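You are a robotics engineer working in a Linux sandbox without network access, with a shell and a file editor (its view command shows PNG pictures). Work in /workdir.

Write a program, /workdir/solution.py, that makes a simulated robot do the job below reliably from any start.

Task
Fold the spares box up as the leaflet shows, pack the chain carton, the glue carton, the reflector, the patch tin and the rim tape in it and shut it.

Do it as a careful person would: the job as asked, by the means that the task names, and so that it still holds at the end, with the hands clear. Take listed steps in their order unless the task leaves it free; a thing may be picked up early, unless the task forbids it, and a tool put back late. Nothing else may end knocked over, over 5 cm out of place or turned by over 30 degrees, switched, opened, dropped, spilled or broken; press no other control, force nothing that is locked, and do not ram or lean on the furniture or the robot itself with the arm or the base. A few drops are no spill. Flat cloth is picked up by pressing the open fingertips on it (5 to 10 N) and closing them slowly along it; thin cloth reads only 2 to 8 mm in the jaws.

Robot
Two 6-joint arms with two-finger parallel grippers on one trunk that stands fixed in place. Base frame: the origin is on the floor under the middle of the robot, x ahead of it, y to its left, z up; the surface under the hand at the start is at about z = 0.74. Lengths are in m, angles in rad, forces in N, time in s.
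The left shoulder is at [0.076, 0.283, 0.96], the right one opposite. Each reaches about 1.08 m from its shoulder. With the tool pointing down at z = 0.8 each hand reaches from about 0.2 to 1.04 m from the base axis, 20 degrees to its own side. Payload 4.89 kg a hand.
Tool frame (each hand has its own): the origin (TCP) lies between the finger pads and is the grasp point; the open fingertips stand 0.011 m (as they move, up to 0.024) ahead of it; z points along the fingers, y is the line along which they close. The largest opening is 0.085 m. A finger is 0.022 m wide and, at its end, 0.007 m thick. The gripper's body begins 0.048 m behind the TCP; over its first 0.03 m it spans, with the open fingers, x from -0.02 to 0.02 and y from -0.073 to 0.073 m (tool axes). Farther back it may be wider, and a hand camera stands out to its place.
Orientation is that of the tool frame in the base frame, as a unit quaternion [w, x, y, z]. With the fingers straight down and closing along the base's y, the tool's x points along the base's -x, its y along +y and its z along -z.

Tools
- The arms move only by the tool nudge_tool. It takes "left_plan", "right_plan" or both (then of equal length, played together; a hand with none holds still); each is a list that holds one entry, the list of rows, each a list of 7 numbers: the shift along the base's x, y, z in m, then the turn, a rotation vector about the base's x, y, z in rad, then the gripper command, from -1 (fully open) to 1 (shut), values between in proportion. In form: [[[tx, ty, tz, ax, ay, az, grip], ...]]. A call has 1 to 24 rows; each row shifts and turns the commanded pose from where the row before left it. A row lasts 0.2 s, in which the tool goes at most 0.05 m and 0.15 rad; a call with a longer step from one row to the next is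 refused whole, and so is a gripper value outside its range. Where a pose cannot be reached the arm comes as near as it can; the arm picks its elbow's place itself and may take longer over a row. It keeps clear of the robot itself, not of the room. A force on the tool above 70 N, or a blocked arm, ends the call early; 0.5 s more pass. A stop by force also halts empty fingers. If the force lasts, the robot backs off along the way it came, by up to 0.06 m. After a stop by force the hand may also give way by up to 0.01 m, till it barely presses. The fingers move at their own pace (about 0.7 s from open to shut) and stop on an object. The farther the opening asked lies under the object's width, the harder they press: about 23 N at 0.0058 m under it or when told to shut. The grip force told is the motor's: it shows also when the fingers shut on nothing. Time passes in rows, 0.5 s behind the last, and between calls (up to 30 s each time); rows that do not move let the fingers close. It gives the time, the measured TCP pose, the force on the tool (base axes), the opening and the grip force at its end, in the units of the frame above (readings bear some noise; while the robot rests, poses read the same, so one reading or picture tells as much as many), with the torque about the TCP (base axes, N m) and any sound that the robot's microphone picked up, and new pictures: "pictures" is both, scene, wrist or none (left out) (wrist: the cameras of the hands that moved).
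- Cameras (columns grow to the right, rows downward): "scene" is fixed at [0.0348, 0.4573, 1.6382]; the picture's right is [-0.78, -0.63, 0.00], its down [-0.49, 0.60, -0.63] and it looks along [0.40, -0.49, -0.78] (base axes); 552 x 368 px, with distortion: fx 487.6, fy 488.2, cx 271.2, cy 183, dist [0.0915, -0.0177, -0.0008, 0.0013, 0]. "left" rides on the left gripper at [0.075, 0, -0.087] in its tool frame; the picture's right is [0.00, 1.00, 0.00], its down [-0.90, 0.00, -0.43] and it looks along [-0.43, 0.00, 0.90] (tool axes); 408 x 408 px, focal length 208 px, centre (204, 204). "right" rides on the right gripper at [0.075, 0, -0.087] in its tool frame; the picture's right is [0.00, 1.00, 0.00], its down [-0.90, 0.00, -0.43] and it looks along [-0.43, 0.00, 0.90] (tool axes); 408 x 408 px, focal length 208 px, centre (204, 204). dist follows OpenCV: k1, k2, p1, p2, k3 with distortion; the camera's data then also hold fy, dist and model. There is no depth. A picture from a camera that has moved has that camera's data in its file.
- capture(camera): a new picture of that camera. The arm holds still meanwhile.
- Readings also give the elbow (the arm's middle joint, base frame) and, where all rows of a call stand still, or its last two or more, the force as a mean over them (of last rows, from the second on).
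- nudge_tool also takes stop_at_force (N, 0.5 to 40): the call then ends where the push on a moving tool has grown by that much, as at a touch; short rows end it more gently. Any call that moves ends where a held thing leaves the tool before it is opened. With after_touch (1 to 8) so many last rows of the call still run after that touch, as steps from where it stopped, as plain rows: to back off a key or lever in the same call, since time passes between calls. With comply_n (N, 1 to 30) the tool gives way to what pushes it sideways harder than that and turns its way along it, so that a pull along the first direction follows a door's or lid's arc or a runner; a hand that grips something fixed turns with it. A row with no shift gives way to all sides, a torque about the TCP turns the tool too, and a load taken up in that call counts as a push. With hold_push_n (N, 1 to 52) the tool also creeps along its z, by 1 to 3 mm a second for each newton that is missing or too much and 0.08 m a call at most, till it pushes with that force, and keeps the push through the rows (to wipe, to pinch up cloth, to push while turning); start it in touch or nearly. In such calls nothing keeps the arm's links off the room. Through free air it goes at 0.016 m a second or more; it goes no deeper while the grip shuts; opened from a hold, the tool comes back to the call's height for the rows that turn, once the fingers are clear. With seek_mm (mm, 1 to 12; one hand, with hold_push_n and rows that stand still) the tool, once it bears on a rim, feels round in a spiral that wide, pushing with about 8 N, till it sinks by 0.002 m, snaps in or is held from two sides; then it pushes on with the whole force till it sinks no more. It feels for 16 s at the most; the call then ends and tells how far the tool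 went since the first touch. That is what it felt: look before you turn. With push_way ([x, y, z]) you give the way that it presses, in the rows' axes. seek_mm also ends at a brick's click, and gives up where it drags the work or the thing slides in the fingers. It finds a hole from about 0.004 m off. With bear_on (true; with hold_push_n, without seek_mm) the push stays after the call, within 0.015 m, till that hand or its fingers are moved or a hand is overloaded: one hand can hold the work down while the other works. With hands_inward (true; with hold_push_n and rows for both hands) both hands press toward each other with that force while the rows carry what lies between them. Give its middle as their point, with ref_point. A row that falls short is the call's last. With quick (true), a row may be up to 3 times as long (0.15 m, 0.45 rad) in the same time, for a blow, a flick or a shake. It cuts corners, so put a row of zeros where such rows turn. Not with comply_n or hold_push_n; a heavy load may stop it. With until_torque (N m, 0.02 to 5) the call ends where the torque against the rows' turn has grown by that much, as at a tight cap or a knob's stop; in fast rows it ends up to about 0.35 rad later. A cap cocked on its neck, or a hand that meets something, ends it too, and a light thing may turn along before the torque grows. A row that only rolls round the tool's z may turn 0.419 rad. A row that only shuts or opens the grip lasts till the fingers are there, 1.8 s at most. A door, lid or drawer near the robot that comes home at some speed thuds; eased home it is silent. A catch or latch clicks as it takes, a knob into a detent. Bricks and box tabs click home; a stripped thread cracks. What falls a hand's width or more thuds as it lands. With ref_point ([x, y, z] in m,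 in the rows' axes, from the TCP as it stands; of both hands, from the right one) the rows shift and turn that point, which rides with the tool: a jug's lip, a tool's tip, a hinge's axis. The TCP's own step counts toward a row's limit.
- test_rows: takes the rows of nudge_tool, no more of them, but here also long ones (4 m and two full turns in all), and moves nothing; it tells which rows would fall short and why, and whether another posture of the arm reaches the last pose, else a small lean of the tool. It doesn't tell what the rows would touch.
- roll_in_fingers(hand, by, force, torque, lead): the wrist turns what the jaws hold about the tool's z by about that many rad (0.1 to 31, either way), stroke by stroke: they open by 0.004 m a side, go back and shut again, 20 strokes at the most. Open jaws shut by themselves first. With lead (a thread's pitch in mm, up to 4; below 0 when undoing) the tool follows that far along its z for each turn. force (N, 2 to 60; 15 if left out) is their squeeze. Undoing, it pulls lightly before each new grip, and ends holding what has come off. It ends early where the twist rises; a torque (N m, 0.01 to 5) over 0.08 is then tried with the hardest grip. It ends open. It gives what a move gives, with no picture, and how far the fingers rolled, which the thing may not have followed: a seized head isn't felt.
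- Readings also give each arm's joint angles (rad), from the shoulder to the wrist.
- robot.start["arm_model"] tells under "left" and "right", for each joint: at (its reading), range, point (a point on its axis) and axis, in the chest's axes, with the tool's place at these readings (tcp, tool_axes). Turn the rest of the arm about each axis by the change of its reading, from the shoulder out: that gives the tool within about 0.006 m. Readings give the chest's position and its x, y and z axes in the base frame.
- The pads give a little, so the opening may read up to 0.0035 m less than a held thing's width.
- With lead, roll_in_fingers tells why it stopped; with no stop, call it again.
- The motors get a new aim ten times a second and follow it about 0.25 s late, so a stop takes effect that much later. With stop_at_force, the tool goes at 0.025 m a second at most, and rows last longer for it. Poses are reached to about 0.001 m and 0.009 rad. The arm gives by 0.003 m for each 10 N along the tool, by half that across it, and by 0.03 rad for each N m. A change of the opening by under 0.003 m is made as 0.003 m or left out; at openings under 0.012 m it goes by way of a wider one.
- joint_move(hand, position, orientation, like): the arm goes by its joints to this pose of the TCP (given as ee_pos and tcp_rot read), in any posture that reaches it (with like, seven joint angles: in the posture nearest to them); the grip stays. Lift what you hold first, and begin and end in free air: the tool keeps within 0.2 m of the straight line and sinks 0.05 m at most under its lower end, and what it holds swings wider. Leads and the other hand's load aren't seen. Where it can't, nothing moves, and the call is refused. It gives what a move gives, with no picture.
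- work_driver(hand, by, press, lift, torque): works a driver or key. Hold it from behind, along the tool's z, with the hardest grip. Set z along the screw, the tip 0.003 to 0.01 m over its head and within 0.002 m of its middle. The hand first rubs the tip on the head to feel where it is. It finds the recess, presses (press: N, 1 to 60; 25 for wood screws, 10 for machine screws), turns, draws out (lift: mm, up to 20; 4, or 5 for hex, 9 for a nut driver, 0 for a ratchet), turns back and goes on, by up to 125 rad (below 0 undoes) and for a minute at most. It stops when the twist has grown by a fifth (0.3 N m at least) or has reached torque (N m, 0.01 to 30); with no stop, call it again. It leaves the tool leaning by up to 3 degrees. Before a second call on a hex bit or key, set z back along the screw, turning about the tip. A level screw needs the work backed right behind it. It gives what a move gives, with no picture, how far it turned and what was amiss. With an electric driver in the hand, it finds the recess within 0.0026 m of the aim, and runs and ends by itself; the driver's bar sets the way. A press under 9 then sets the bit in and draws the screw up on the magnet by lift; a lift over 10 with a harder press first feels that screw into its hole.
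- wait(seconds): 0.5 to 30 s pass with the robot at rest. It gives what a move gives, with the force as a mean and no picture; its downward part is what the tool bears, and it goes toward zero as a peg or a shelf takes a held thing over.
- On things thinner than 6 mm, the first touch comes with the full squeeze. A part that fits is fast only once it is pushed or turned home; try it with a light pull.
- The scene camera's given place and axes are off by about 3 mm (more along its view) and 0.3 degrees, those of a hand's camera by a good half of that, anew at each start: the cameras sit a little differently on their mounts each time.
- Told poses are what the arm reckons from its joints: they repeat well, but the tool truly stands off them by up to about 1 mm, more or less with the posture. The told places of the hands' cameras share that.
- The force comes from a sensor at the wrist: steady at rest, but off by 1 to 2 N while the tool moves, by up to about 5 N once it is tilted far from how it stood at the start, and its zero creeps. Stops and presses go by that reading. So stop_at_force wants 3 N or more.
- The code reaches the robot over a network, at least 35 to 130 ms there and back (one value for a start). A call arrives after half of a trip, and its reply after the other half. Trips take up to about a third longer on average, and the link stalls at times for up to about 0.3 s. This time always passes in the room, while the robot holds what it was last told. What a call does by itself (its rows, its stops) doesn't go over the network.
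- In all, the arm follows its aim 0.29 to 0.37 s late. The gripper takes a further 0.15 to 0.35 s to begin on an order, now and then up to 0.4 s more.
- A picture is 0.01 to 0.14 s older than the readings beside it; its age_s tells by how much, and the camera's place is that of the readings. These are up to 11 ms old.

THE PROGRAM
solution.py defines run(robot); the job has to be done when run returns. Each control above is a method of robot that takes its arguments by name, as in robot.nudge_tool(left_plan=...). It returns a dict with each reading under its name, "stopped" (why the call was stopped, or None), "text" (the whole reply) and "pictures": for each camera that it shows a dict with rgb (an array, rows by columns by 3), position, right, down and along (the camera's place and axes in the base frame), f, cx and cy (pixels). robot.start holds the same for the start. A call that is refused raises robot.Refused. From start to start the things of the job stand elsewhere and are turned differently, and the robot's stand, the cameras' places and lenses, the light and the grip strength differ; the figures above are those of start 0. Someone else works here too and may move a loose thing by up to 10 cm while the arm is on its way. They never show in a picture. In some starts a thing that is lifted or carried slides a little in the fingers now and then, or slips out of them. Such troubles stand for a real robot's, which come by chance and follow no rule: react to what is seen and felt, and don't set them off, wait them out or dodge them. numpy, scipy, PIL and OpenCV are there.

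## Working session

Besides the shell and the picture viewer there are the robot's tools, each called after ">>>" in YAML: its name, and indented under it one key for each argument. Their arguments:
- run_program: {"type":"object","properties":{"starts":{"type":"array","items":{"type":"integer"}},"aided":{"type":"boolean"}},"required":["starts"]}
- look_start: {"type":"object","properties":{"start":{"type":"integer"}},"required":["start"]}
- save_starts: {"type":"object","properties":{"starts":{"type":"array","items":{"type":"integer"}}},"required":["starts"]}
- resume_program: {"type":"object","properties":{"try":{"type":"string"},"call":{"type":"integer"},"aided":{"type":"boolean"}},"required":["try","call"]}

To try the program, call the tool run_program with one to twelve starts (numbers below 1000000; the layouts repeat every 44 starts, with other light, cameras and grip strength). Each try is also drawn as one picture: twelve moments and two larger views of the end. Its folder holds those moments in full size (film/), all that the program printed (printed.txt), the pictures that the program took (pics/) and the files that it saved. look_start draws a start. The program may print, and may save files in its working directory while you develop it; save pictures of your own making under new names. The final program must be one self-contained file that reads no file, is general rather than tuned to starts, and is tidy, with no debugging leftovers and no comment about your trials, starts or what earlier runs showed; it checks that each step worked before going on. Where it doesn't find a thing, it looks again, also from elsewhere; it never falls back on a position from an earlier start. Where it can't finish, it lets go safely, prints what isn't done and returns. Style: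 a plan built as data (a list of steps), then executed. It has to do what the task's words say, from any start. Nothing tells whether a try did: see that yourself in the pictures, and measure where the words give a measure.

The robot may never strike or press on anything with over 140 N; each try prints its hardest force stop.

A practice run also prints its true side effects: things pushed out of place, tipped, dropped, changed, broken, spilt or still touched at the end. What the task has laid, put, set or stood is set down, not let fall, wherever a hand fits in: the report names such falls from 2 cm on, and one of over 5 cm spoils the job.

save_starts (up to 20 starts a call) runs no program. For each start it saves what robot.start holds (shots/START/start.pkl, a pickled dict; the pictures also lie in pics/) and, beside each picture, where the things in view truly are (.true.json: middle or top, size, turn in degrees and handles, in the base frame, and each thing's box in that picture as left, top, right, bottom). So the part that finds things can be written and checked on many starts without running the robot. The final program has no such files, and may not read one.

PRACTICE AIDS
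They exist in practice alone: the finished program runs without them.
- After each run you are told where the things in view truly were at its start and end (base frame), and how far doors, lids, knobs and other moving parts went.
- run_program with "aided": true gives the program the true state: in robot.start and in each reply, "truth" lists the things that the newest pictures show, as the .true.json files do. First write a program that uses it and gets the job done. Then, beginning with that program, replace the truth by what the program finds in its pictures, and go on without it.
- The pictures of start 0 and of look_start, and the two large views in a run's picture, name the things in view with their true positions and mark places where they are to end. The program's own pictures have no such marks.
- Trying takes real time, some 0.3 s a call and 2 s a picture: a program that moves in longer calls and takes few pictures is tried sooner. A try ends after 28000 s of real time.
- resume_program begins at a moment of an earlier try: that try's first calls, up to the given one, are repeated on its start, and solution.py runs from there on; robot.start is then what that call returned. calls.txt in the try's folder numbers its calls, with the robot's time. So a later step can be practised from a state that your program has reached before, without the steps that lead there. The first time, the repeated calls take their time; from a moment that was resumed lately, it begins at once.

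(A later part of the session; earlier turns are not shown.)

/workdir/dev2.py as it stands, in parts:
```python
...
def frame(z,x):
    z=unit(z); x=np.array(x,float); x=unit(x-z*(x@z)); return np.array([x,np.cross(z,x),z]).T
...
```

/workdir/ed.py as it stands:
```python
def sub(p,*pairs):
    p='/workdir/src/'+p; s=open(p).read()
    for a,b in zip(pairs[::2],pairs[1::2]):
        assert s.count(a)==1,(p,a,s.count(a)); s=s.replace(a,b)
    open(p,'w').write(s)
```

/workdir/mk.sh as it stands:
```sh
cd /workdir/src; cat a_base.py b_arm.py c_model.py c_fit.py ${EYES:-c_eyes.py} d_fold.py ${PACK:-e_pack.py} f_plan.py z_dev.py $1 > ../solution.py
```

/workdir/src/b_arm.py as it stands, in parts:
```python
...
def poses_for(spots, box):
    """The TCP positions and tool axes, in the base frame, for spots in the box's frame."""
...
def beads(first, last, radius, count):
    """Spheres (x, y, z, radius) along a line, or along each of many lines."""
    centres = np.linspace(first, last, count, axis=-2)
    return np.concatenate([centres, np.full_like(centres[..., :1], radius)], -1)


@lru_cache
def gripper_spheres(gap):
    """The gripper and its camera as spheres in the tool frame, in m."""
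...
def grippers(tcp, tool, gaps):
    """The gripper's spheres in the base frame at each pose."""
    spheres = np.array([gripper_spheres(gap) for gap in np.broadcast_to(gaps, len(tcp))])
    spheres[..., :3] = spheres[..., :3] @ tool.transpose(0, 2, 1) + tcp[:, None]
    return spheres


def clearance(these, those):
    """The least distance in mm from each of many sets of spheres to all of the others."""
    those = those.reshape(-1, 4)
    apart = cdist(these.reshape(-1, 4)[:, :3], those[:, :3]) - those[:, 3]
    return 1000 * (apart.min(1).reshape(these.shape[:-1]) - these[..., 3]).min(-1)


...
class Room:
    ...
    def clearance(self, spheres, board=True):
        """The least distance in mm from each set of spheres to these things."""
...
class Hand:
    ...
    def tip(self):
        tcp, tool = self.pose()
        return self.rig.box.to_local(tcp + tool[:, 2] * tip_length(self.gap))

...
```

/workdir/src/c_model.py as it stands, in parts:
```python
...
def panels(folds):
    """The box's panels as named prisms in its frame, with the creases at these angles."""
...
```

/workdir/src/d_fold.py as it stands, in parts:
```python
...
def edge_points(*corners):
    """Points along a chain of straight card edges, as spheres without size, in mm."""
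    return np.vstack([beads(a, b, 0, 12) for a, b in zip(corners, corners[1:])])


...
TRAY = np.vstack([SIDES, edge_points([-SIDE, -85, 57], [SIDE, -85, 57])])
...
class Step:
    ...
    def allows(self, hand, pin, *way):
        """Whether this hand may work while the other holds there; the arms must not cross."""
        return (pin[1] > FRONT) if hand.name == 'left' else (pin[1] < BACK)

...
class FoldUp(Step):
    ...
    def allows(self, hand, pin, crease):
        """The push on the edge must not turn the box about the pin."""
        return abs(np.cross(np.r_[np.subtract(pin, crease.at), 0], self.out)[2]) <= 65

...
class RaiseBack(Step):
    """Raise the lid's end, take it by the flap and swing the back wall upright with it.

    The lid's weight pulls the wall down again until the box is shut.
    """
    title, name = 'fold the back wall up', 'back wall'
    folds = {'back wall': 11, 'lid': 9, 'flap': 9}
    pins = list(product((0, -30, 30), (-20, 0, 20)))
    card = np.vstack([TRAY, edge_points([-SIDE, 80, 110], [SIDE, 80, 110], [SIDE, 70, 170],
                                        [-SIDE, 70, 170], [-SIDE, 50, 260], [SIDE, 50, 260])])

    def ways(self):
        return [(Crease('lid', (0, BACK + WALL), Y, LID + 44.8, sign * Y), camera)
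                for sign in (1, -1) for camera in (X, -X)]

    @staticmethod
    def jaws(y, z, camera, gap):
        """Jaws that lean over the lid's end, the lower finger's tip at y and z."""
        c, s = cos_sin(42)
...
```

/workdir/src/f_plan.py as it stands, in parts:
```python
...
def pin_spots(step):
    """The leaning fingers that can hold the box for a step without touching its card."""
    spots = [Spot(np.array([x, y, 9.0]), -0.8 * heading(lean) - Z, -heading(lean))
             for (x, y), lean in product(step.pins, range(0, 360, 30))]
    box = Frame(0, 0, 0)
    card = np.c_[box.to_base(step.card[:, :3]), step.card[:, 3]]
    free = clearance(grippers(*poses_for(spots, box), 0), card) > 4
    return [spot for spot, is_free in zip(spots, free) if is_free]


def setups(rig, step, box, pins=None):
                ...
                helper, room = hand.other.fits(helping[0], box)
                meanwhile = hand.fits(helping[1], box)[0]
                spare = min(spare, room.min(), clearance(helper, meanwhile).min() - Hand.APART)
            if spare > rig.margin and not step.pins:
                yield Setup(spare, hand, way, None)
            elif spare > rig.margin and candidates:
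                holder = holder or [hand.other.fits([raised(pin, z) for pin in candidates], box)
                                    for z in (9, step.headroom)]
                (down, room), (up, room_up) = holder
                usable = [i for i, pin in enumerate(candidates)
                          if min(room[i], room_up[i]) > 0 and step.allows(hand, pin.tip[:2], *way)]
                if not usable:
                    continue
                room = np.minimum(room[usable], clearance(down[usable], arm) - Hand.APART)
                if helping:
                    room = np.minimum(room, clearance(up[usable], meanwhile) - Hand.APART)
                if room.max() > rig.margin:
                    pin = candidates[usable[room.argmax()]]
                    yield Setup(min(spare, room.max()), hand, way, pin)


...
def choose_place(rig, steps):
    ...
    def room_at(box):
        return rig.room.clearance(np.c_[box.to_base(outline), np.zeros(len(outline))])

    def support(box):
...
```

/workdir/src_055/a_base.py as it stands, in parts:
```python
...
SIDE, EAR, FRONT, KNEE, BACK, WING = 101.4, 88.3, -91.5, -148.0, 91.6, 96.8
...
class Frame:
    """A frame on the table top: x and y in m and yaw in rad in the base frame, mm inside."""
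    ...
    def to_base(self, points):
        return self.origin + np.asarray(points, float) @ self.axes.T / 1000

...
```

```bash
cd /workdir; cat src/c_model.py src/c_eyes.py src/e_pack.py
```

```text
# ---------------------------------------------------------------- the blank's shape

def prism(ring, thickness):
    """A solid as the corners of its two faces."""
    return np.array([ring, np.add(ring, thickness)])


def block(length, width, height, z=0):
    u, v = length / 2, width / 2
    return prism([(u, v, z), (-u, v, z), (-u, -v, z), (u, -v, z)], height * Z)


def disc(width, height, z=0):
    return prism([width / 2 * heading(angle) + z * Z for angle in range(0, 360, 15)], height * Z)


def both_halves(*points):
    """A panel's outline from the points of one half, as (along its crease, out from it)."""
    return [*points, *((-u, v) for u, v in reversed(points))]


def panels(folds):
    """The box's panels as named prisms in its frame, with the creases at these angles."""
    found = {}

    def add(name, origin, along, out, up, outline):
        c, s = cos_sin(folds.get(name, 0))
        out, up = c * out + s * up, c * up - s * out
        found[name] = prism(origin + np.array(outline) @ [along, out] - CARD / 2 * up, CARD * up)
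        return origin, out, up

    middle = CARD / 2 * Z
    add('floor', middle + FRONT * Y, X, Y, Z, both_halves((SIDE, 0), (SIDE, BACK - FRONT)))
    for side, sx in (('near', X), ('far', -X)):
        origin, out, up = add(f'{side} side', middle + SIDE * sx, Y, sx, Z,
                              both_halves((EAR, 0), (EAR, 53.5)))
        for end, sy in (('back', Y), ('front', -Y)):
            add(f'{side} {end} ear', origin + EAR * sy, out, sy, up,
                [(3.6, 0), (52, 0), (52, 48), (42, 58.6), (3.6, 58.6)])
    origin, out, up = add('front wall', middle + FRONT * Y, X, -Y, Z,
                          both_halves((103, 0), (103, WALL)))
    origin, out, up = add('wall top', origin + WALL * out, X, out, up,
                          both_halves((99, 0), (99, WALL_TOP)))
    add('inner wall', origin + WALL_TOP * out, X, out, up,
        both_halves((99, 0), (96, 52), (73, 52), (73, 55), (39, 55), (39, 52)))
    origin, out, up = add('back wall', middle + BACK * Y, X, Y, Z,
                          both_halves((102, 0), (102, WALL)))
    origin, out, up = add('lid', origin + WALL * out, X, out, up, both_halves((98, 0), (98, LID)))
    add('flap', origin + LID * out, X, out, up, both_halves((92, 0), (80.5, 44.8)))
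    for side, sx in (('near', X), ('far', -X)):
        add(f'{side} wing', origin + WING * sx, out, sx, up,
            [(6, 0), (10.3, 15), (23.3, 28), (40.3, 38), (55.3, 46), (148.3, 46), (166.3, 0)])
    return found


def footprint(folds):
    """Points along the edges of all panels."""
    return np.vstack([np.linspace(panel[0], np.roll(panel[0], 1, 0), 4).reshape(-1, 3)
                      for panel in panels(folds).values()])


# ---------------------------------------------------------------- looking

# A thing to find: how it looks, the mm between the points of its outline that are tested, and
# the least share of them that has to lie on an edge.
Sought = namedtuple('Sought', 'name shape tint spacing least')

BLANK = Sought('blank', panels({}), card_tint, 6, 0.45)
TABLE_TOP = Sought('table', {'top': prism(
    [(0, 0, 0), (0, -1272, 0), (780, -1272, 0), (780, 0, 0)], -Z)}, table_tint, 10, 0.25)
LEAFLET = Sought('leaflet', {'face': prism(
    [(-210, 0, 0), (210, 0, 0), (210, 141, 265), (-210, 141, 265)], Y)}, paper_tint, 10, 0.4)
BOARD = Sought('board', {'board': block(160, 290, 9)}, card_tint, 5, 0.5)


def snapshots(rig, *cameras):
    return [View(rig, camera, rig.call('capture', camera=camera)['pictures'][camera])
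            for camera in cameras]


def locate(views, sought, *grid):
    """The frame of a thing, sought on a grid of places; None where it does not show well."""
    frame = search(views, sought.tint, sought.shape, *grid, 4 * sought.spacing)
    found = fit(views, sought.tint, lambda _: sought.shape, frame, spacing=sought.spacing)
    return found.frame if found.share > sought.least and found.count > 20 else None


def go_looking(rig, hand, target, facing=None):
    """Bring a hand's camera over a point of the box's frame, if asked from a certain side."""
    home = unit(rig.box.to_local(hand.arm.base) * [1, 1, 0] - target * [1, 1, 0])
    liked = 30 * home if facing is None else 150 * facing
    spots = [Spot(target + offset * heading(way) + 250 * Z, -Z, camera,
                  hand.gap if hand.carrying else 85)
             for offset in (40, 100, 170, 250) for way in range(0, 360, 30)
             for camera in (heading(way), home)]
    spheres, spare = hand.fits(spots, rig.box)
    spare = np.minimum(spare, clearance(spheres, hand.other.spheres()) - 45)
    cost = [np.linalg.norm(spot.tip - 250 * Z - target - 60 * spot.camera) - spot.camera @ liked
            for spot in spots] - np.minimum(spare, 60)
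    if spare.max() < 0:
        raise Failed(f'the {hand.name} hand cannot get a view')
    hand.travel(spots[np.where(spare > 0, cost, np.inf).argmin()])


def overview(rig, hand, x, y, lean):
    """A view from high over the table, with the hand leaning forward by so many rad."""
    hand.cross(np.array([x, y, hand.home[0][2]]), turn(-lean * Y) @ hand.home[1])
    view, = snapshots(rig, hand.name)
    hand.park()
    return view


def find(rig, views, sought, *grid):
    """Find a thing in the views; failing that, in views from other places."""
    frame = locate(views, sought, *grid)
    for hand, x, y in ((rig.right, 0.55, -0.15), (rig.left, 0.4, 0.05), (rig.right, 0.35, -0.4)):
        if not frame:
            views = [views[-1], overview(rig, hand, x, y, 0.3)]
            frame = locate(views, sought, *grid)
    if not frame:
        raise Failed(f'the {sought.name} is nowhere to be seen')
    return frame


def fit_box(rig, views, frame, guesses):
    """The best fit of the box near a frame, from guesses at its folds, the likeliest first."""
    fits = []
    for folds in guesses:
        loose = {name: angle for name, angle in folds.items() if name not in rig.locked}
        found = fit(views, card_tint, lambda angles: panels({**folds, **angles}), frame, loose)
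        fits.append(found._replace(angles={**folds, **found.angles}))
    merits = [(2 * found.share - 1) * found.count for found in fits]
    merits[0] += 10
    return fits[np.argmax(merits)]


def look(rig, hand, stay=False, guesses=None):
    """Find the box anew, from other sides if need be; return the fit."""
    guesses = guesses or [rig.folds]
    for facing in (None, -Y, X, Y):
        if facing is not None or not stay:
            go_looking(rig, hand, (100 if rig.locked else 40) * Y, facing)
        views = snapshots(rig, hand.name)
        found = fit_box(rig, views, rig.box, guesses)
        if found.share < 0.7 or found.count < 50:
            views += snapshots(rig, 'scene')
            shifts = span(-128, 128, 8)
            frame = search(views, card_tint, panels(found.angles), rig.box, span(-36, 36, 3),
                           shifts, shifts)
            found = fit_box(rig, views, frame, guesses)
        if found.share > 0.55 and found.count >= 50:
            rig.box = found.frame
            return found
    raise Failed('the box is nowhere to be seen')


def has_moved(rig, hand, stay=False):
    """Look at the box and tell whether it lies elsewhere than was thought."""
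    thought = rig.box
    return look(rig, hand, stay).frame.distance(thought) > 8


def calibrate(rig, hand):
    """Learn how a hand's camera sits on its mount, from views of the blank from two sides."""
    for _ in range(3):
        views = []
        for facing in (Y, -Y):
            go_looking(rig, hand, 70 * Y, facing)
            views += snapshots(rig, hand.name)
        found = fit(views, card_tint, panels, rig.box, cameras=[hand.name])
        singly = [fit([view], card_tint, panels, found.frame, reaches=[2]) for view in views]
        if min(single.share for single in singly) > 0.7:
            rig.box = found.frame
            return
        rig.mounts[hand.name][:] = 0
        look(rig, hand)
    raise Failed(f'the {hand.name} camera does not see the blank well')


def survey(rig):
    """Find the blank and all that stands round it."""
    room = rig.room
    rig.park()
    views = snapshots(rig, 'left', 'right')
    views += [overview(rig, rig.right, 0.42, -0.2, 0.45), overview(rig, rig.left, 0.38, 0.15, 0.3)]
    shifts = span(-360, 360, 10)
    rig.box = find(rig, views, BLANK, rig.box, span(-54, 54, 3), shifts, shifts)
    room.table = find(rig, views, TABLE_TOP, Frame(*rig.box.place[:2], 0), span(-55, 55, 1),
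                      span(-310, -90, 10), span(350, 850, 10))
    room.leaflet = find(rig, views, LEAFLET, room.table.shifted(400, -600, -90), span(-30, 30, 2),
                        span(-240, 240, 12), span(-120, 120, 12))
    for view in views:
        view.hide(BLANK.shape, rig.box)
        view.hide(LEAFLET.shape, room.leaflet)
    room.board = find(rig, views, BOARD, room.table.shifted(300, -230), span(-90, 87, 3),
                      span(-240, 240, 10), span(-160, 160, 10))
    for hand in (rig.right, rig.left):
        rig.park()
        calibrate(rig, hand)



# ---------------------------------------------------------------- packing

class Spare(namedtuple('Spare', 'name length width height place camera least mixes')):
    """A thing to pack, with its place in the box and the side for the camera there.

    At least a certain share of its outline has to show in a view. Each mix weighs the red, green
    and blue of a pixel against those of the wood, and gives the level from which on the pixel
    counts as part of the thing, and the most that it counts.
    """

    @property
    def is_round(self):
        return self.length == self.width

    def solid(self, z):
        """The whole thing, when it rests at that height."""
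        if self.is_round:
            return {self.name: disc(self.width, self.height, z)}
        return {self.name: block(self.length, self.width, self.height, z)}

    def shape(self, z):
        """The part of the thing that has its colour, when it rests at that height."""
        top = z + self.height
        if self.name == 'reflector':
            return {'face': block(self.length - 6, self.width - 6, 0.1, top)}
        if self.name == 'rim tape':
            sector = np.array([25 * X, 25 * heading(20), 16 * heading(20), 16 * X]) + top * Z
            return {angle: prism(sector @ turn(np.radians(angle) * Z).T, -0.1 * Z)
                    for angle in range(0, 360, 20)}
        return self.solid(z)

    def sought(self, rig, z):
        """How the thing looks beside the wood of the board and the card of the lid."""
        grid = np.array(list(product(span(-75, 75, 10), span(-140, 140, 10), [6])))
        wood = np.vstack([rig.room.board.to_base(grid), rig.box.to_base(grid + 140 * Y)])
        mixes = np.float32(self.mixes)

        def tint(view):
            logs = view.logs - np.nanmedian(sample(view.logs, view.project(wood)), 0)
            return np.clip((logs @ mixes[:, :3].T - mixes[:, 3]).max(-1), 0, mixes[:, 4].max())

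        return Sought(self.name, self.shape(z), tint, 2, self.least)


PALE = (-1, 1, 0, 0.05, 0.16)
SPARES = [
    Spare('chain carton', 90, 46, 22, (40, -26), Y, 0.58, [PALE]),
    Spare('glue carton', 86, 26, 20, (-43, 10), X, 0.6,
          [PALE, (0, 1, -1, 0.08, 0.16), (0, 0.5, 0, 0.08, 0.16)]),
    Spare('reflector', 64, 36, 18, (-42, -41), Y, 0.75, [(0, 0, 0.25, 0, 0.16)]),
    Spare('patch tin', 52, 52, 19, (38, 52), Y, 0.42,
          [(1, -2, 1, 0.35, 0.16), (0, 0, 0.4, 0.12, 0.16)]),
    Spare('rim tape', 50, 50, 17, (-38, 54), Y, 0.45,
          [(0.8, 0, 0, -0.1, 0.4), (0.9, -0.3, -0.3, -0.08, 0.4)]),
]


def ground_at(rig, frame):
    """The height of what lies under a place: the board, the box's floor or the table."""
    if (np.abs(rig.room.board.to_local(frame.origin)[:2]) < [88, 153]).all():
        return 9
    return CARD if (np.abs(rig.box.to_local(frame.origin)[:2]) < [SIDE, BACK]).all() else 0


def others(rig, spare):
    """The other spares whose places are known, as solids with their frames."""
    return [(other.solid(ground_at(rig, rig.spares[other.name])), rig.spares[other.name])
            for other in SPARES if other.name != spare.name and other.name in rig.spares]


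def sight(rig, view, spare, near, reach):
    """Note where a spare lies if the view shows it within so many mm of a place."""
    view = deepcopy(view)
    for shape, frame in [*others(rig, spare), (LEAFLET.shape, rig.room.leaflet)]:
        view.hide(shape, frame)
    turns = [0] if spare.is_round else span(-90, 90, 6)
    for shifts in (span(-reach, reach, 4), span(-8, 8, 4)):
        near = locate([view], spare.sought(rig, ground_at(rig, near)), near, turns, shifts, shifts)
        if not near:
            return False
    rig.spares[spare.name] = near
    return True


def find_spares(rig, hand, spares, near):
    """Find spares round a place, if need be from several sides and then less strictly."""
    looks = (None, 160), (Y, 160), (-Y, 320), (X, 320)
    for strict, (facing, reach) in product((1, 0.8), looks):
        go_looking(rig, hand, rig.box.to_local(near.origin), facing)
        view, = snapshots(rig, hand.name)
        spares = [spare for spare in spares if not sight(
            rig, view, spare._replace(least=strict * spare.least), near, reach)]
        if not spares:
            return
    raise Failed(f'the {spares[0].name} is nowhere to be seen')


class Pack(Step):
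    """Take a spare from where it lies and set it down at its place in the box."""
    CARRY = 80

    def __init__(self, number, spare):
        super().__init__(number)
        self.title, self.spare = f'pack the {spare.name}', spare

    def ways(self):
        return [(self.spare.camera,), (-self.spare.camera,)]

    def spots(self, camera):
        return [upright(*self.spare.place, z, camera, self.spare.width) for z in (CARD + 4, 160)]

    def suits(self, rig, hand):
        return self.grasp(rig, hand) is not None

    def grasp(self, rig, hand):
        """The roomiest grasp of the spare, in its own frame, or None."""
        spare, frame = self.spare, rig.spares[self.spare.name]
        spots = [upright(0, 0, ground_at(rig, frame) + 4, heading(angle), spare.width + slack)
                 for slack in (18, 10) for angle in range(0, 360, 30 if spare.is_round else 180)]
        spheres, room = hand.fits(spots, frame, board=False)
        room = np.minimum(room, hand.fits([raised(spot, 100) for spot in spots], frame)[1])
        rims = [place.to_base(edge_points(*ring, ring[0])[:, :3])
                for solid, place in others(rig, spare) for _, ring in solid.values()]
        rims = np.vstack([*rims, rig.box.to_base(TRAY[:, :3])])
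        fingers = clearance(spheres, np.c_[rims, np.zeros(len(rims))]) + 4
        merit = np.minimum(room, 30) + 4 * np.minimum(fingers, 10) + [spot.gap for spot in spots]
        usable = np.minimum(room, fingers) > 0
        return spots[np.where(usable, merit, -np.inf).argmax()] if usable.any() else None

    def on_spare(self, rig, grasp):
        """A grasp in the box's frame, so high that the fingertips end there once shut."""
        frame = rig.spares[self.spare.name]
        growth = 1000 * (tip_length(self.spare.width) - tip_length(grasp.gap))
        return grasp._replace(tip=rig.box.to_local(frame.to_base(grasp.tip + growth * Z)),
                              camera=frame.axes @ grasp.camera @ rig.box.axes)

    def check_held(self, hand):
        if not -7 < hand.opening() - self.spare.width < 8:
            raise Missed(f'the {self.spare.name} is not between the fingers')

    def pick(self, rig, hand):
        """Take the spare, after a last look from just above; return where it was taken."""
        spare, grasp = self.spare, self.grasp(rig, hand)
        hover = raised(self.on_spare(rig, grasp), 100)
        hand.travel(hover)
        seen = sight(rig, *snapshots(rig, hand.name), spare, rig.spares[spare.name], 12)
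        if not seen and not rig.misses[self]:
            raise Missed(f'the {spare.name} is not where it was')
        spot = self.on_spare(rig, grasp)
        if spot.camera @ hover.camera < 0.9:
            raise Missed(f'the {spare.name} has been turned')
        hand.move(raised(spot, 65))
        if hand.move(spot, step=5, guard=7):
            if hand.tip()[2] > spot.tip[2] + 8 and rig.misses[self] < 2:
                raise Missed(f'the fingers do not get round the {spare.name}')
            hand.move(raised(spot, hand.tip()[2] + 3))
        hand.grip(spare.width - 12)
        self.check_held(hand)
        hand.carrying = spare.name
        return spot._replace(gap=hand.gap, tip=hand.tip())

    def lower(self, hand, spot):
        """Feel down with the spare until it rests; tell whether it has got as low as a spot."""
        z = spot.tip[2]
        hand.move(raised(spot, self.CARRY))
        height = (hand.touch(raised(spot, z + 25), guard=6, step=5)
                  or hand.touch(raised(spot, z - 6), step=2))
        self.check_held(hand)
        return height is None or height < z + 11

    def carry(self, rig, hand, camera):
        """Bring the spare to its place; put it back if something is in its way there."""
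        origin = self.pick(rig, hand)
        place = self.spots(camera)[0]._replace(gap=hand.gap)
        hand.travel(raised(place, self.CARRY), height=self.CARRY)
        self.check_held(hand)
        seen = fit(snapshots(rig, hand.name), card_tint, panels, rig.box, rig.folds)
        if seen.share < 0.7 or seen.frame.distance(rig.box) > 13:
            look(rig, hand)
            hand.travel(raised(place, self.CARRY), height=self.CARRY)
        if not self.lower(hand, place):
            hand.travel(raised(origin, self.CARRY), height=self.CARRY)
            self.lower(hand, origin)
            raise Missed(f'the {self.spare.name} does not go down to the floor')

    def do(self, rig, hand, camera):
        try:
            self.carry(rig, hand, camera)
        except Missed:
            near = rig.box.shifted(*hand.tip()[:2])
            hand.let_go()
            find_spares(rig, hand, [self.spare], near)
            look(rig, hand)
            raise
        hand.carrying = None
        hand.grip(self.spare.width + 7)
        hand.rise(110)

    def check(self, rig, hand):
        """The spare was felt to rest on the floor; it must have stayed behind there."""
        if abs(hand.opening() - hand.gap) > 2.5:
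            raise Missed(f'the {self.spare.name} has not been let go')
        turned = 90 * (self.spare.camera @ Y)
        rig.spares[self.spare.name] = rig.box.shifted(*self.spare.place, turned)
```

```bash
cd /workdir; cat src/c_fit.py src/z_dev.py; cat fake.py
```

```text
# ---------------------------------------------------------------- finding shapes in pictures

class View:
    """A picture as logarithms of red, green and blue, blank where the robot is in the way."""

    def __init__(self, rig, camera, picture):
        self.camera, self.mount = camera, rig.mounts[camera]
        self.eye = np.array(picture['position'])
        self.axes = np.array([picture['right'], picture['down'], picture['along']]).T
        self.focus = np.array([picture['f'], picture.get('fy') or picture['f']])
        self.centre = np.array([picture['cx'], picture['cy']]) - 0.5
        rgb = np.array(picture['rgb'], np.float32)
        if picture.get('dist') is not None:
            lens = np.r_[np.c_[np.diag(self.focus), self.centre], [Z]]
            rgb = cv2.undistort(rgb, lens, np.array(picture['dist']))
        self.logs = np.log(cv2.GaussianBlur(rgb, (0, 0), 0.7) + 6)
        hidden = self.hidden(np.vstack([hand.spheres()[0] for hand in rig.hands]))
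        self.logs[hidden | (rgb.sum(-1) == 0)] = np.nan
        self.logs[[0, -1]] = self.logs[:, [0, -1]] = np.nan

    def hidden(self, spheres):
        """Which pixels look at these spheres."""
        rows, columns = self.logs.shape[:2]
        pixels = np.stack(np.meshgrid(np.arange(1, columns, 3), np.arange(1, rows, 3)), -1)
        rays = unit(np.dstack([(pixels - self.centre) / self.focus, 1 + 0 * pixels[..., 0]]))
        rays = rays @ self.axes.T
        away, radius = spheres[:, :3] - self.eye, spheres[:, 3] + 0.004
        beside = (away ** 2).sum(1) - radius ** 2
        mask = (rays @ away[beside > 0].T > np.sqrt(beside[beside > 0])).any(-1)
        return cv2.resize(np.uint8(mask), (columns, rows), interpolation=cv2.INTER_NEAREST) > 0

    def relative(self, points, nudge=np.zeros(6)):
        """Points of the base frame in the camera's axes, allowing for how it sits on its mount."""
        mount = self.mount + nudge
        return ((points - self.eye) @ self.axes - mount[:3] / 1000) @ turn(np.radians(mount[3:]))

    def project(self, points, nudge=np.zeros(6)):
        seen = self.relative(points, nudge)
        return self.centre + self.focus * seen[..., :2] / np.maximum(seen[..., 2:], 0.01)

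    def hide(self, shape, frame):
        """Blank out a thing that is known, so that it is not taken for another."""
        for solid in shape.values():
            pixels = self.project(frame.to_base(solid.reshape(-1, 3)))
            cv2.fillConvexPoly(self.logs, cv2.convexHull(np.int32(pixels.round())), [np.nan] * 3)


def sample(image, pixels):
    """An image's values at pixel places; not a number outside it."""
    places = np.float32(pixels).reshape(-1, pixels.shape[-2], 2)
    values = cv2.remap(image, places, None, cv2.INTER_LINEAR, borderMode=cv2.BORDER_REPLICATE)
    return values.reshape(pixels.shape[:-1] + image.shape[2:])


def corners_of(shape):
    return np.vstack([solid.reshape(-1, 3) for solid in shape.values()])


def outline(shape, eye, spacing):
    """Points of a shape's outline as seen from an eye in its frame.

    Each comes as shares of the corners, with its level way outward and a weight, which is
    less where edges coincide.
    """
    def shadow(points):
        return eye[:2] + (points[:, :2] - eye[:2]) * eye[2] / np.maximum(eye[2] - points[:, 2:], 80)

    corners = corners_of(shape)
    low = shadow(corners).min(0) - 12
    flat = shadow(corners) - low
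    canvas = np.zeros(np.int32(flat.max(0) + 12)[::-1], np.uint8)
    edges, first = [], 0
    for solid in shape.values():
        rings = first + np.arange(solid.size // 3).reshape(2, -1)
        nexts = np.roll(rings, 1, 1)
        for face in (*rings, *np.r_[rings, nexts[::-1]].T):
            cv2.fillPoly(canvas, [np.int32(16 * flat[face])], 1, shift=4)
        edges += [*zip(rings.flat, nexts.flat), *rings.T]
        first += rings.size
    a, b = np.array(edges).T
    ends = np.cumsum(np.linalg.norm(flat[b] - flat[a], axis=1) + 1e-6)
    places = np.interp(np.arange(spacing / 2, ends[-1], spacing), np.r_[0, ends], range(len(a) + 1))
    edge, part = np.int32(places), places[:, None] % 1
    shares = np.eye(first)[a[edge]] * (1 - part) + np.eye(first)[b[edge]] * part
    across = unit(flat[b[edge]] - flat[a[edge]]) @ [[0, 1], [-1, 0]]
    probes = shadow(shares @ corners) - low + np.array([2, 6, -2, -6])[:, None, None] * across
    covered = canvas[tuple(np.int32(probes.round()).T[::-1])].T > 0
    side = 1 * (~covered[:2].any(0) & covered[2]) - (~covered[2:].any(0) & covered[0])
    shares, outward = shares[side != 0], (across * side[:, None])[side != 0]
    beside = shadow(shares @ corners) + spacing * outward
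    crowd = np.maximum(1 - cdist(beside, beside) / max(spacing, 4) / 2, 0).sum(1)
    return shares, np.c_[outward, 0 * crowd], 2 / crowd


def search(views, tint, shape, pivot, turns, xs, ys, spacing=25):
    """The frame in which a shape's outline stands out best, of a grid round a pivot frame."""
    shares, outward, _ = outline(shape, 1e5 * Z, spacing)
    points, margin = shares @ corners_of(shape), 0.7 * (xs[1] - xs[0]) * outward
    pairs = np.vstack([points - margin, points + margin])
    shifts = np.array(list(product(xs, ys, [0])))
    scores = np.zeros((len(turns), len(shifts)))
    for view in views:
        image = tint(view)
        for score, angle in zip(scores, turns):
            frame = pivot.shifted(0, 0, angle)
            seen = view.relative(frame.to_base(pairs))
            moved = view.relative(frame.to_base(shifts)) - view.relative(frame.origin)
            x, y, depth = np.float32(moved.T[:, :, None]) + np.float32(seen.T[:, None])
            depth = np.maximum(depth, 0.01)
            (fx, fy), (cx, cy) = np.float32([view.focus, view.centre])
            inner, outer = np.hsplit(cv2.remap(image, cx + fx * x / depth, cy + fy * y / depth,
                                               cv2.INTER_NEAREST, borderValue=np.nan), 2)
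            score += np.nansum(np.clip(inner - outer, -0.2, 0.2), 1)
    angle, shift = np.unravel_index(scores.argmax(), scores.shape)
    return pivot.shifted(0, 0, turns[angle]).shifted(*shifts[shift, :2])


def edges_near(image, pixels, normals, reach):
    """How far along each normal the image falls most steeply, and by how much."""
    steps = np.arange(-reach - 2, reach + 2.1, 0.5)
    profile = sample(image, pixels[:, None] + steps[:, None] * normals[:, None])
    fall = np.nan_to_num(profile[:, :-6] - profile[:, 6:])
    best = (fall / (1 + (steps[3:-3] / reach) ** 2))[:, 1:-1].argmax(1) + 1
    before, peak, after = (fall[np.arange(len(fall)), best + k] for k in (-1, 0, 1))
    between = np.clip((after - before) / np.maximum(4 * peak - 2 * before - 2 * after, 1e-6), -1, 1)
    seen = np.isfinite(profile[:, len(steps) // 2 + np.array([-4, 0, 4])]).all(1)
    return steps[best + 3] + between / 2, np.where(seen, peak, np.nan)


Fit = namedtuple('Fit', 'frame angles share count')


def fit(views, tint, shape, frame, angles=None, spacing=5, reaches=(8, 5, 3, 2, 2), cameras=()):
    """Pull a shape's outline onto the edges in the views; shape takes a dict of angles.

    The mounts of the cameras named are refined too. The result tells how many points of the
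    outline were in view and what share of them lies on an edge.
    """
    names, given = list(angles or {}), list((angles or {}).values())
    own = 3 + len(names)
    spread = np.r_[30, 30, 10, [4] * len(names), [1.7, 1.7, 1.7, 0.17, 0.17, 0.17] * len(cameras)]
    change, images = np.zeros(len(spread)), [tint(view) for view in views]

    def state(change):
        bent = dict(zip(names, given + change[3:own]))
        return frame.shifted(*change[:3]), bent, dict(zip(cameras, change[own:].reshape(-1, 6)))

    for reach in reaches:
        states = [state(change + step) for step in np.r_[[0 * spread], np.diag(spread / 100)]]
        placed = [place.to_base(corners_of(shape(bent))) for place, bent, _ in states]
        place, bent, _ = states[0]
        found = []
        for view, image in zip(views, images):
            shares, outward, worth = outline(shape(bent), place.to_local(view.eye), spacing)
            pixels = np.array([view.project(shares @ corners, nudges.get(view.camera, np.zeros(6)))
                               for corners, (_, _, nudges) in zip(placed, states)])
            along = np.cross(outward, Z) @ place.axes.T / 1000
            mm = view.project(shares @ placed[0] + along) - view.project(shares @ placed[0]) + 1e-9
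            normals = unit(mm) @ [[0, -1], [1, 0]]
            slopes = 100 * ((pixels[1:] - pixels[0]) * normals).sum(-1).T
            found.append((slopes, worth, 0.8 + 0.7 * np.linalg.norm(mm, axis=1),
                          *edges_near(image, pixels[0], normals, reach)))
        slopes, worth, leeway, offsets, falls = map(np.concatenate, zip(*found))
        strength, step = np.clip(np.nan_to_num(falls) / 0.15, 0, 1) ** 2, 0 * change
        for width in (reach, reach / 2, reach / 3):
            weights = strength / (1 + ((offsets - slopes @ step) / width) ** 2) ** 2
            step = np.linalg.solve((slopes.T * weights) @ slopes + np.eye(len(step)),
                                   (slopes.T * weights) @ offsets - change / spread)
        change += step * spread
    place, bent, nudges = state(change)
    for mount, nudge in {view.camera: (view.mount, nudges.get(view.camera, 0))
                         for view in views}.values():
        mount += nudge
    count = worth @ np.isfinite(falls)
    good = (falls > 0.06) & (np.abs(offsets - slopes @ step) < leeway)
    return Fit(place, bent, worth @ good / max(count, 1), round(count))


def card_tint(view):
    """A mix of the colours in which card stands out from the table, be it lit or shaded."""
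    return view.logs @ np.float32([-0.3, 1.45, -1])


def paper_tint(view):
    return 0.3 * view.logs[..., 2]


def table_tint(view):
    """How nearly each pixel is as brown as the table and the wooden things on it."""
    brown = view.logs @ np.float32([1.3, -1.1, -0.2])
    return 2 * np.clip(brown - np.nanpercentile(brown, 70), -0.18, -0.08)




# ================================================================ dev overlay
import json, pickle, traceback, time as _time
_LOG = open('log.txt', 'w'); _KEPT = []; _STATES = []; _ERR = []; _calls = [0]; _step = ['survey']; _seen = {}; _T = {}; _RIG = []
np.set_printoptions(precision=1, suppress=True, linewidth=200)
def log(*a): _LOG.write(' '.join(str(x) for x in a) + '\n'); _LOG.flush()
_print = print
def print(*a): _print(*a); log('PRINT', *a)
PIV = {'left side': (-101.4, 0), 'right side': (101.4, 0), 'back wall': (0, 91.5), 'front wall': (0, -91.5)}
def frame_from(T):
    b = T['spares box']; c = np.array(b['centre'][:2]); yaw = np.radians(b['yaw']); pv = dict(PIV)
    if all(abs(T.get(n, {'now': 9})['now']) < 3 for n in ('back wall', 'lid')): pv.update({'lid': (0, 144.7), 'lid flap': (0, 317.9), 'left lid wing': (-96.8, 231.4), 'right lid wing': (96.8, 231.4)})
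    a = np.array([(0, 0)] + [pv[n] for n in pv if n in T]) / 1000; w = np.array([c] + [T[n]['pivot'][:2] for n in pv if n in T])
    z = (((w - w.mean(0)) @ [1, 1j]) * np.conj((a - a.mean(0)) @ [1, 1j])).sum() + 0.003 * np.exp(1j * yaw); y = np.angle(z) % (2 * np.pi)
    return Frame(*(w.mean(0) - turn(y * Z)[:2, :2] @ a.mean(0)), y)
def short(n): return ''.join(w[0] for w in n.replace('left', 'far').replace('right', 'near').replace('lid wing', 'wing').replace('lid flap', 'flap').replace('far wing', 'far W').replace('near wing', 'near W').split())
def angles(T):
    out = []
    for n, t in T.items():
        if 'now' in t and abs(t['now'] - _seen.get(short(n), 0)) > 2.5: out.append(f"{short(n)}={t['now']:.0f}"); _seen[short(n)] = t['now']
    return ' '.join(out)
_call = Rig.call
def _logged(self, control, **a):
    r = _call(self, control, **a); _calls[0] += 1
    if control == 'capture':
        T = {t['name'].replace('spares box ', ''): t for t in r.get('truth', []) or []}
        _T.clear(); _T.update(T)
        _KEPT.append(dict(step=_step[0], call=_calls[0], hand=a['camera'], T=T, folds=dict(self.folds), locked=set(self.locked), est=self.box.place.tolist(), reading={k: v for k, v in self.reading.items() if k not in ('pictures', 'truth', 'arm_model')}))
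    for l in r['text'].splitlines():
        if l.startswith('heard') or 'out of reach' in l: log('   !', _calls[0], l[:120])
    if r['stopped'] and ('stop_at_force' not in a or 'left the tool' in r['stopped']): log('   ! stop', _calls[0], r['stopped'][:110])
    return r
Rig.call = _logged
def _err(f, b, period=360): return np.r_[b.to_local(f.origin)[:2], (np.degrees(f.place[2] - b.place[2]) + period / 2) % period - period / 2]
_look = look
def look(rig, hand, stay=False, guesses=None):
    c = _calls[0]; n = len(_KEPT); r = _look(rig, hand, stay, guesses); T = next((k['T'] for k in _KEPT[n:][::-1] if 'spares box' in k['T']), None)
    e = _err(r.frame, frame_from(T)) if T else np.zeros(3); _ERR.append([*e, r.share]); a = angles(T) if T else ''
    odd = np.abs(e[:2]).max() > 2.5 or r.share < 0.75 or len(_KEPT) > n + 1
    if guesses:
        names = [s for s in PLAN if s.title == _step[0]][0].folds
        log('  seen', ' '.join(f'{short(k)}={r.angles[k]:.0f}' for k in names if k in r.angles and r.angles[k] > 0), '| true', a)
    elif a: log('  true', a)
    if odd: log('  ?look', hand.name[0], _calls[0], e, f'{r.share:.2f}/{r.count} pics {len(_KEPT) - n}')
    return r
_fit = fit; _last = [None]
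def fit(*a, **k): _last[0] = _fit(*a, **k); return _last[0]
_locate = locate
def locate(views, sought, *grid):
    r = _locate(views, sought, *grid); f = _last[0]
    if not r or sought.name in ('blank', 'table', 'leaflet', 'board'): log('  locate', _calls[0], sought.name, 'ok' if r else 'NO', f'{f.share:.2f}/{f.count}', (f.frame.place * [1000, 1000, 180 / np.pi]).round())
    return r
_sight = sight
def sight(rig, view, spare, near, reach):
    r = _sight(rig, view, spare, near, reach); t = _T.get(spare.name)
    if r and t:
        e = _err(rig.spares[spare.name], Frame(*t['centre'][:2], np.radians(t['yaw'])), 1e-3 if spare.is_round else 180)
        if reach < 50 or np.abs(e).max() > 4: log('  sight', _calls[0], spare.name, e, f'{_last[0].share:.2f}')
    return r
_lower = Pack.lower
def lower(self, hand, spot):
    r = _lower(self, hand, spot); log('  set', round(hand.opening(), 1), round(hand.tip()[2], 1)); return r
Pack.lower = lower
_slide = slide
def slide(rig, box, hand, grip):
    log('  slide', hand.name[0], rig.box.to_local(box.origin).round(0)[:2], round(np.degrees(box.place[2] - rig.box.place[2]))); _slide(rig, box, hand, grip)
_catch = Crease.catch
def catch(self, hand, force, lift):
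    r = _catch(self, hand, force, lift)
    if not r or force != 17: log('  catch', _calls[0], force, lift, r and np.round(r[:2], 1))
    return r
Crease.catch = catch
def brief(setup):
    p = setup.pin
    return f'{setup.hand.name[0]} sp{setup.spare:.0f}' + (f' pin{p.tip[:2].astype(int)}/{np.degrees(np.arctan2(-p.along[1], -p.along[0])):.0f}' if p else '')
def snap(rig, todo, tag):
    fr = lambda f: f and f.place.tolist()
    _STATES.append(dict(tag=tag, call=_calls[0], todo=[s.title for s in todo], box=fr(rig.box), table=fr(rig.room.table), leaflet=fr(rig.room.leaflet), board=fr(rig.room.board),
        folds={k: float(v) for k, v in rig.folds.items()}, locked=list(rig.locked), headroom=rig.headroom, model=_MODEL[0], spares={k: fr(v) for k, v in rig.spares.items()}, mounts={k: v.tolist() for k, v in rig.mounts.items()},
        hands=[dict(home=h.home[0][:2].tolist(), gap=h.gap, pin=h.pin and [np.asarray(v).tolist() for v in h.pin], unloaded=None if h.unloaded is None else h.unloaded.tolist()) for h in rig.hands]))
def restore(rig, S):
    _calls[0] = S['call']; rig.box, rig.room.table, rig.room.leaflet, rig.room.board = (S[k] and Frame(*S[k]) for k in ('box', 'table', 'leaflet', 'board'))
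    rig.folds, rig.headroom, rig.locked = dict(S['folds']), S['headroom'], set(S['locked']); rig.spares = {k: Frame(*v) for k, v in S['spares'].items()}; rig.mounts = {k: np.array(v) for k, v in S['mounts'].items()}
    for h, d in zip(rig.hands, S['hands']):
        h.set_home(*d.get('home', h.home[0][:2])); h.gap = d['gap']; h.unloaded = d['unloaded'] and np.array(d['unloaded']); h.pin = d['pin'] and Spot(*map(np.array, d['pin'][:3]), d['pin'][3])
_prepare = prepare
def prepare(rig, todo):
    _step[0] = todo[0].title; c0 = _calls[0]; snap(rig, todo, 'pre ' + todo[0].title)
    if todo[0].number > globals().get('LAST', 99): raise Failed('LAST')
    step, setup = _prepare(rig, todo); _step[0] = step.title; snap(rig, todo, 'do ' + step.title)
    log('>', step.title.replace('fold the ', ''), brief(setup), 'calls', c0, _calls[0]); return step, setup
_MODEL = [None]; _run = run; _Rig = Rig.__init__
def _init(self, robot): _Rig(self, robot); _RIG.append(self)
Rig.__init__ = _init
def run(robot):
    global PLAN
    if 'STATE' in globals(): robot.start.setdefault('arm_model', STATE['model'])
    _MODEL[0] = json.loads(json.dumps(robot.start['arm_model'], default=lambda a: np.asarray(a).tolist()))
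    try:
        if 'STATE' in globals():
            rig = Rig(robot); restore(rig, STATE); todo = [s for s in PLAN if s.title in STATE['todo']]
            try: carry_out(rig, resume(rig, todo) if 'resume' in globals() else todo); print('The box is done.')
            except Failed as e: rig.let_go(); print('Stopped', e)
        else: _run(robot)
    except Exception: log(traceback.format_exc()[-700:])
    rig = _RIG[0]; snap(rig, [], 'end'); E = np.array(_ERR or [[0] * 4])
    log('END t', round(rig.reading['time']), 'calls', _calls[0], 'look mean', E[:, :3].mean(0), 'sd', E[:, :3].std(0), ' '.join(f'{k}={v:.0f}' for k, v in _seen.items()))
    pickle.dump(_KEPT, open('kept.pkl', 'wb')); json.dump(_STATES, open('states.json', 'w'))
"""kinematic dry run of solution.py over layouts, checked with the iterative model"""
import traceback, sys, os, time, numpy as np
os.chdir('/workdir/tmp'); sys.path.insert(0,'/workdir')
from vis import start, truth
import kin
from scipy.spatial.transform import Rotation as Rot
GUESS={15:{'spares board':([0.58,0.30],0)},30:{'spares board':([0.55,0.38],0)},18:{'box leaflet':([0.86,-0.12],-90)},40:{'box leaflet':([0.86,-0.2],-90)},19:{'box leaflet':([0.99,0.07],-46)},35:{'box leaflet':([1.0,0.09],-46)}}
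def dry(i,hook=None):
    G={}; exec(open('/workdir/solution.py').read(),G); L=[]; G['log']=lambda *a:L.append(' '.join(map(str,a))) if 'slide' in a[0] or VERB else None
    S=start(i); T=truth(i); worst=[999,999]
    for n,(c,y) in GUESS.get(i,{}).items(): T.setdefault(n,dict(name=n,centre=c,yaw=y))
    class R:
        Refused=KeyError
        def __init__(s):
            s.start=dict(S); s.start['truth']=list(T.values()); s.r={k:v for k,v in S.items() if k!='pictures'}
            s.A={h:kin.Arm(S,h) for h in('left','right')}
            s.q={h:s.A[h].q0.copy() for h in s.A}; s.P={h:s.A[h].fk(s.q[h]) for h in s.A}; s.g={h:85 for h in s.A}; s.n=0; s.put()
            s.start.update(s.r)
        def put(s):
            for h in s.A:
                p,M=s.P[h]; x,y,z,w=Rot.from_matrix(M).as_quat(); s.r[h+'_ee_pos']=p; s.r[h+'_tcp_rot']=[w,x,y,z]; s.r[h+'_finger_gap']=s.g[h]/1000
            s.r['text']=''; s.r['stopped']=None; return dict(s.r)
        def wait(s,**k): return s.put()
        def capture(s,**k): return s.put()
        def nudge_tool(s,left_plan=None,right_plan=None,**k):
            h,o=('left','right') if left_plan else ('right','left'); s.n+=1
            oth=s.A[o].spheres(s.q[o],s.g[o]/1000); rows=(left_plan or right_plan)[0]
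            for j,row in enumerate(rows):
                p,M=s.P[h]; s.P[h]=(p+row[:3],Rot.from_rotvec(row[3:6]).as_matrix()@M); s.g[h]=(1-row[6])*42.5
                if j%3 and j<len(rows)-1: continue
                q=s.A[h].ik(*s.P[h],s.q[h])
                if q is None: raise G['Failed'](f'{h} IK q={s.q[h].round(2)}')
                s.q[h]=q; sp=s.A[h].spheres(q,s.g[h]/1000); c=1000*kin.clear(sp,oth); d=G['_RIG'][0].room.clearance(np.vstack(sp[1:]),False)
                if c<worst[0]: worst[0]=c; where[0]=G['_step'][0]+' '+h[0]+' '+'>'.join(f.name for f in traceback.extract_stack() if f.filename=='<string>' and f.name not in('play','follow','_logged','call'))
                if d<worst[1]: worst[1]=d; where[1]=G['_step'][0]
            return s.put()
    where=['','']; Frame=G['Frame']; Fit=G['Fit']; A={k.replace('spares box ',''):v for k,v in T.items()}; box0=G['frame_from'](A)
    def locate(views,sought,*grid):
        if sought.name=='blank': return box0
        if sought.name=='table': return Frame(*TABLES[i])
        if sought.name=='board': t=T['spares board']; return Frame(*t['centre'][:2],np.radians(t['yaw']))
        t=T['box leaflet']; a=np.radians(t['yaw']); f=Frame(*t['centre'][:2],a)
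        if f.to_local(box0.origin)[1]>0: f=Frame(*t['centre'][:2],a+np.pi)
        return f.shifted(0,-96.5)
    ON={'glue carton':(4,42,-4),'reflector':(-42,-22,5),'rim tape':(-30,-100,0),'chain carton':(0,112,3),'patch tin':(45,-40,10)}
    def sight(rig,view,spare,near,reach): rig.spares[spare.name]=rig.room.board.shifted(*ON[spare.name]); return True
    def touch(s,spot,guard=4,step=1):
        if guard==6: s.move(spot); return None
        z=8.6 if guard==5 else 0 if spot.tip[2]<0 else 7; s.move(G['raised'](spot,z)); return z
    def catch(c,hand,force,lift):
        hand.travel(c.outside(0)); hand.move(c.spot(c.width-5,0)); return 3,0,-20*c.out
    class V:
        def hide(*a): pass
    H=G['Hand']; grip0=H.grip
    def grip(s,gap): grip0(s,gap); s.rig.clicks=2; return max(gap,3)
    G.update(locate=locate,sight=sight,snapshots=lambda rig,*c:[V() for _ in c],fit=lambda v,t,sh,frame,angles=None,**k:Fit(frame,angles or {},1,200),look=G['_look'],check_pinch=lambda *a:None,print=lambda *a:L.append(' '.join(a)) if 'folded, packed' not in a[0] else 0)
    H.touch=touch; H.force=lambda s:np.zeros(3); G['Crease'].catch=catch; H.grip=grip; H.bear=lambda *a:None; G['Pack'].check_held=lambda *a:None
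    H.opening=lambda s:max(9,1000*float(s.read('finger_gap')))
    r=R(); t0=time.time(); roles=['']; tight=[99]; prep=G['_prepare']
    def prepare(rg,todo):
        G['_step'][0]='pre '+todo[0].title; k=len(L); step,setup=prep(rg,todo); G['_step'][0]=step.title; roles[0]+='|'*(len(L)>k)+setup.hand.name[0]; tight[0]=min(tight[0],setup.spare)
        if VERB: L.append(step.title+' '+G['brief'](setup))
        return step,setup
    G['prepare']=prepare
    if SETUP: SETUP(G)
    if hook: G['Rig'].let_go=lambda rg:hook(G,rg)
    G['_run'](r)
    if 'Stopped' in ''.join(L): L[-1]=L[-1].split('. Not done')[0]+' @'+G['_step'][0]
    return f"{i} {roles[0]} n{r.n} {time.time()-t0:.0f}s sp{tight[0]:.0f} arm {worst[0]:.0f}{'@'+where[0] if worst[0]<8 else ''} room {worst[1]:.0f}{'@'+where[1] if worst[1]<2 else ''} "+('\n' if VERB else ';').join(L).replace('  slide ','').replace('.]',']').replace('. ',' ')
import pickle
TABLES=pickle.load(open('/workdir/tmp/tables.pkl','rb'))
VERB='-v' in sys.argv; SETUP=None
if __name__=='__main__':
    from multiprocessing import Pool
    ids=[int(a) for a in sys.argv[1:] if a!='-v'] or range(44)
    with Pool(os.cpu_count()) as p:
        for l in p.imap(dry,ids): print(l,flush=True)
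```

```bash
cd /workdir; cp -r src src_056; python3 - <<'P'
from ed import sub
sub('d_fold.py', '''    card = np.vstack([TRAY, edge_points([-SIDE, 80, 110], [SIDE, 80, 110], [SIDE, 70, 170],
                                        [-SIDE, 70, 170], [-SIDE, 50, 260], [SIDE, 50, 260])])
''', '''    card = np.vstack([TRAY, *(edge_points(*panels({'back wall': wall, 'lid': 10})[name][0])
                              for wall in (60, 90) for name in ('lid', 'near wing', 'far wing'))])
''')
sub('f_plan.py', '''    box = Frame(0, 0, 0)
    card = np.c_[box.to_base(step.card[:, :3]), step.card[:, 3]]
    free = clearance(grippers(*poses_for(spots, box), 0), card) > 4
''', '''    box = Frame(0, 0, 0)
    free = clearance(grippers(*poses_for(spots, box), 0), specks(box, step.card)) > 4
''','''                (down, room), (up, room_up) = holder
                usable = [i for i, pin in enumerate(candidates)
                          if min(room[i], room_up[i]) > 0 and step.allows(hand, pin.tip[:2], *way)]
                if not usable:
                    continue
''','''                (down, room), (up, room_up) = holder
                usable = [i for i, pin in enumerate(candidates)
                          if min(room[i], room_up[i]) > 0 and step.allows(hand, pin.tip[:2], *way)
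                          and clearance(down[i], specks(box, step.card)) > 4]
                if not usable:
                    continue
''', '''        return rig.room.clearance(np.c_[box.to_base(outline), np.zeros(len(outline))])
''','''        return rig.room.clearance(specks(box, outline))
''')
sub('d_fold.py','''    """Points along a chain of straight card edges, as spheres without size, in mm."""
    return np.vstack([beads(a, b, 0, 12) for a, b in zip(corners, corners[1:])])
''','''    """Points along a chain of straight card edges."""
    return np.vstack([np.linspace(a, b, 12) for a, b in zip(corners, corners[1:])])
''')
sub('b_arm.py','''@lru_cache
def gripper_spheres(gap):''','''def specks(frame, points):
    """Points of a frame as spheres without size in the base frame."""
    return np.c_[frame.to_base(points), np.zeros(len(points))]


@lru_cache
def gripper_spheres(gap):''')
sub('e_pack.py','''        rims = [place.to_base(edge_points(*ring, ring[0])[:, :3])
                for solid, place in others(rig, spare) for _, ring in solid.values()]
        rims = np.vstack([*rims, rig.box.to_base(TRAY[:, :3])])
        fingers = clearance(spheres, np.c_[rims, np.zeros(len(rims))]) + 4
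''','''        rims = [specks(place, edge_points(*ring, ring[0]))
                for solid, place in others(rig, spare) for _, ring in solid.values()]
        fingers = clearance(spheres, np.vstack([*rims, specks(rig.box, TRAY)])) + 4
''')
P
grep -n "card\b" src/*.py | grep -v '"""' | head -20; grep -n "TRAY\|SIDES" src/*.py
```

```text
src/d_fold.py:24:    clear of the card's edges. Fingertips pass over the box at the headroom's height.
src/d_fold.py:26:    title, name, folds, pins, card, headroom = '', '', {}, (), SIDES, OVER_LID
src/d_fold.py:160:            self.card = np.vstack([SIDES, edge_points(
src/d_fold.py:222:    card = np.vstack([SIDES, edge_points([-SIDE, -40, 55], [SIDE, -40, 55])])
src/d_fold.py:254:    pins, card = CurlFront.pins, CurlFront.card
src/d_fold.py:337:    card = np.vstack([TRAY, *(edge_points(*panels({'back wall': wall, 'lid': 10})[name][0])
src/f_plan.py:13:    free = clearance(grippers(*poses_for(spots, box), 0), specks(box, step.card)) > 4
src/f_plan.py:41:                          and clearance(down[i], specks(box, step.card)) > 4]
src/d_fold.py:9:SIDES = np.vstack([edge_points([s * 45, -EAR, 53], [s * SIDE, -EAR, 53], [s * SIDE, EAR, 53],
src/d_fold.py:11:TRAY = np.vstack([SIDES, edge_points([-SIDE, -85, 57], [SIDE, -85, 57])])
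src/d_fold.py:12:OVER_TRAY, OVER_LID = 110, 160
src/d_fold.py:26:    title, name, folds, pins, card, headroom = '', '', {}, (), SIDES, OVER_LID
src/d_fold.py:157:            self.pins, self.headroom = list(product((0, -30, 30), (-45, -20, 0, 20, 45))), OVER_TRAY
src/d_fold.py:160:            self.card = np.vstack([SIDES, edge_points(
src/d_fold.py:187:    headroom = OVER_TRAY
src/d_fold.py:219:    title, name, headroom = 'fold the front wall up', 'front wall', OVER_TRAY
src/d_fold.py:222:    card = np.vstack([SIDES, edge_points([-SIDE, -40, 55], [SIDE, -40, 55])])
src/d_fold.py:252:    title, headroom = 'fold the wall top over and the inner wall down', OVER_TRAY
src/d_fold.py:337:    card = np.vstack([TRAY, *(edge_points(*panels({'back wall': wall, 'lid': 10})[name][0])
src/e_pack.py:126:        fingers = clearance(spheres, np.vstack([*rims, specks(rig.box, TRAY)])) + 4
```

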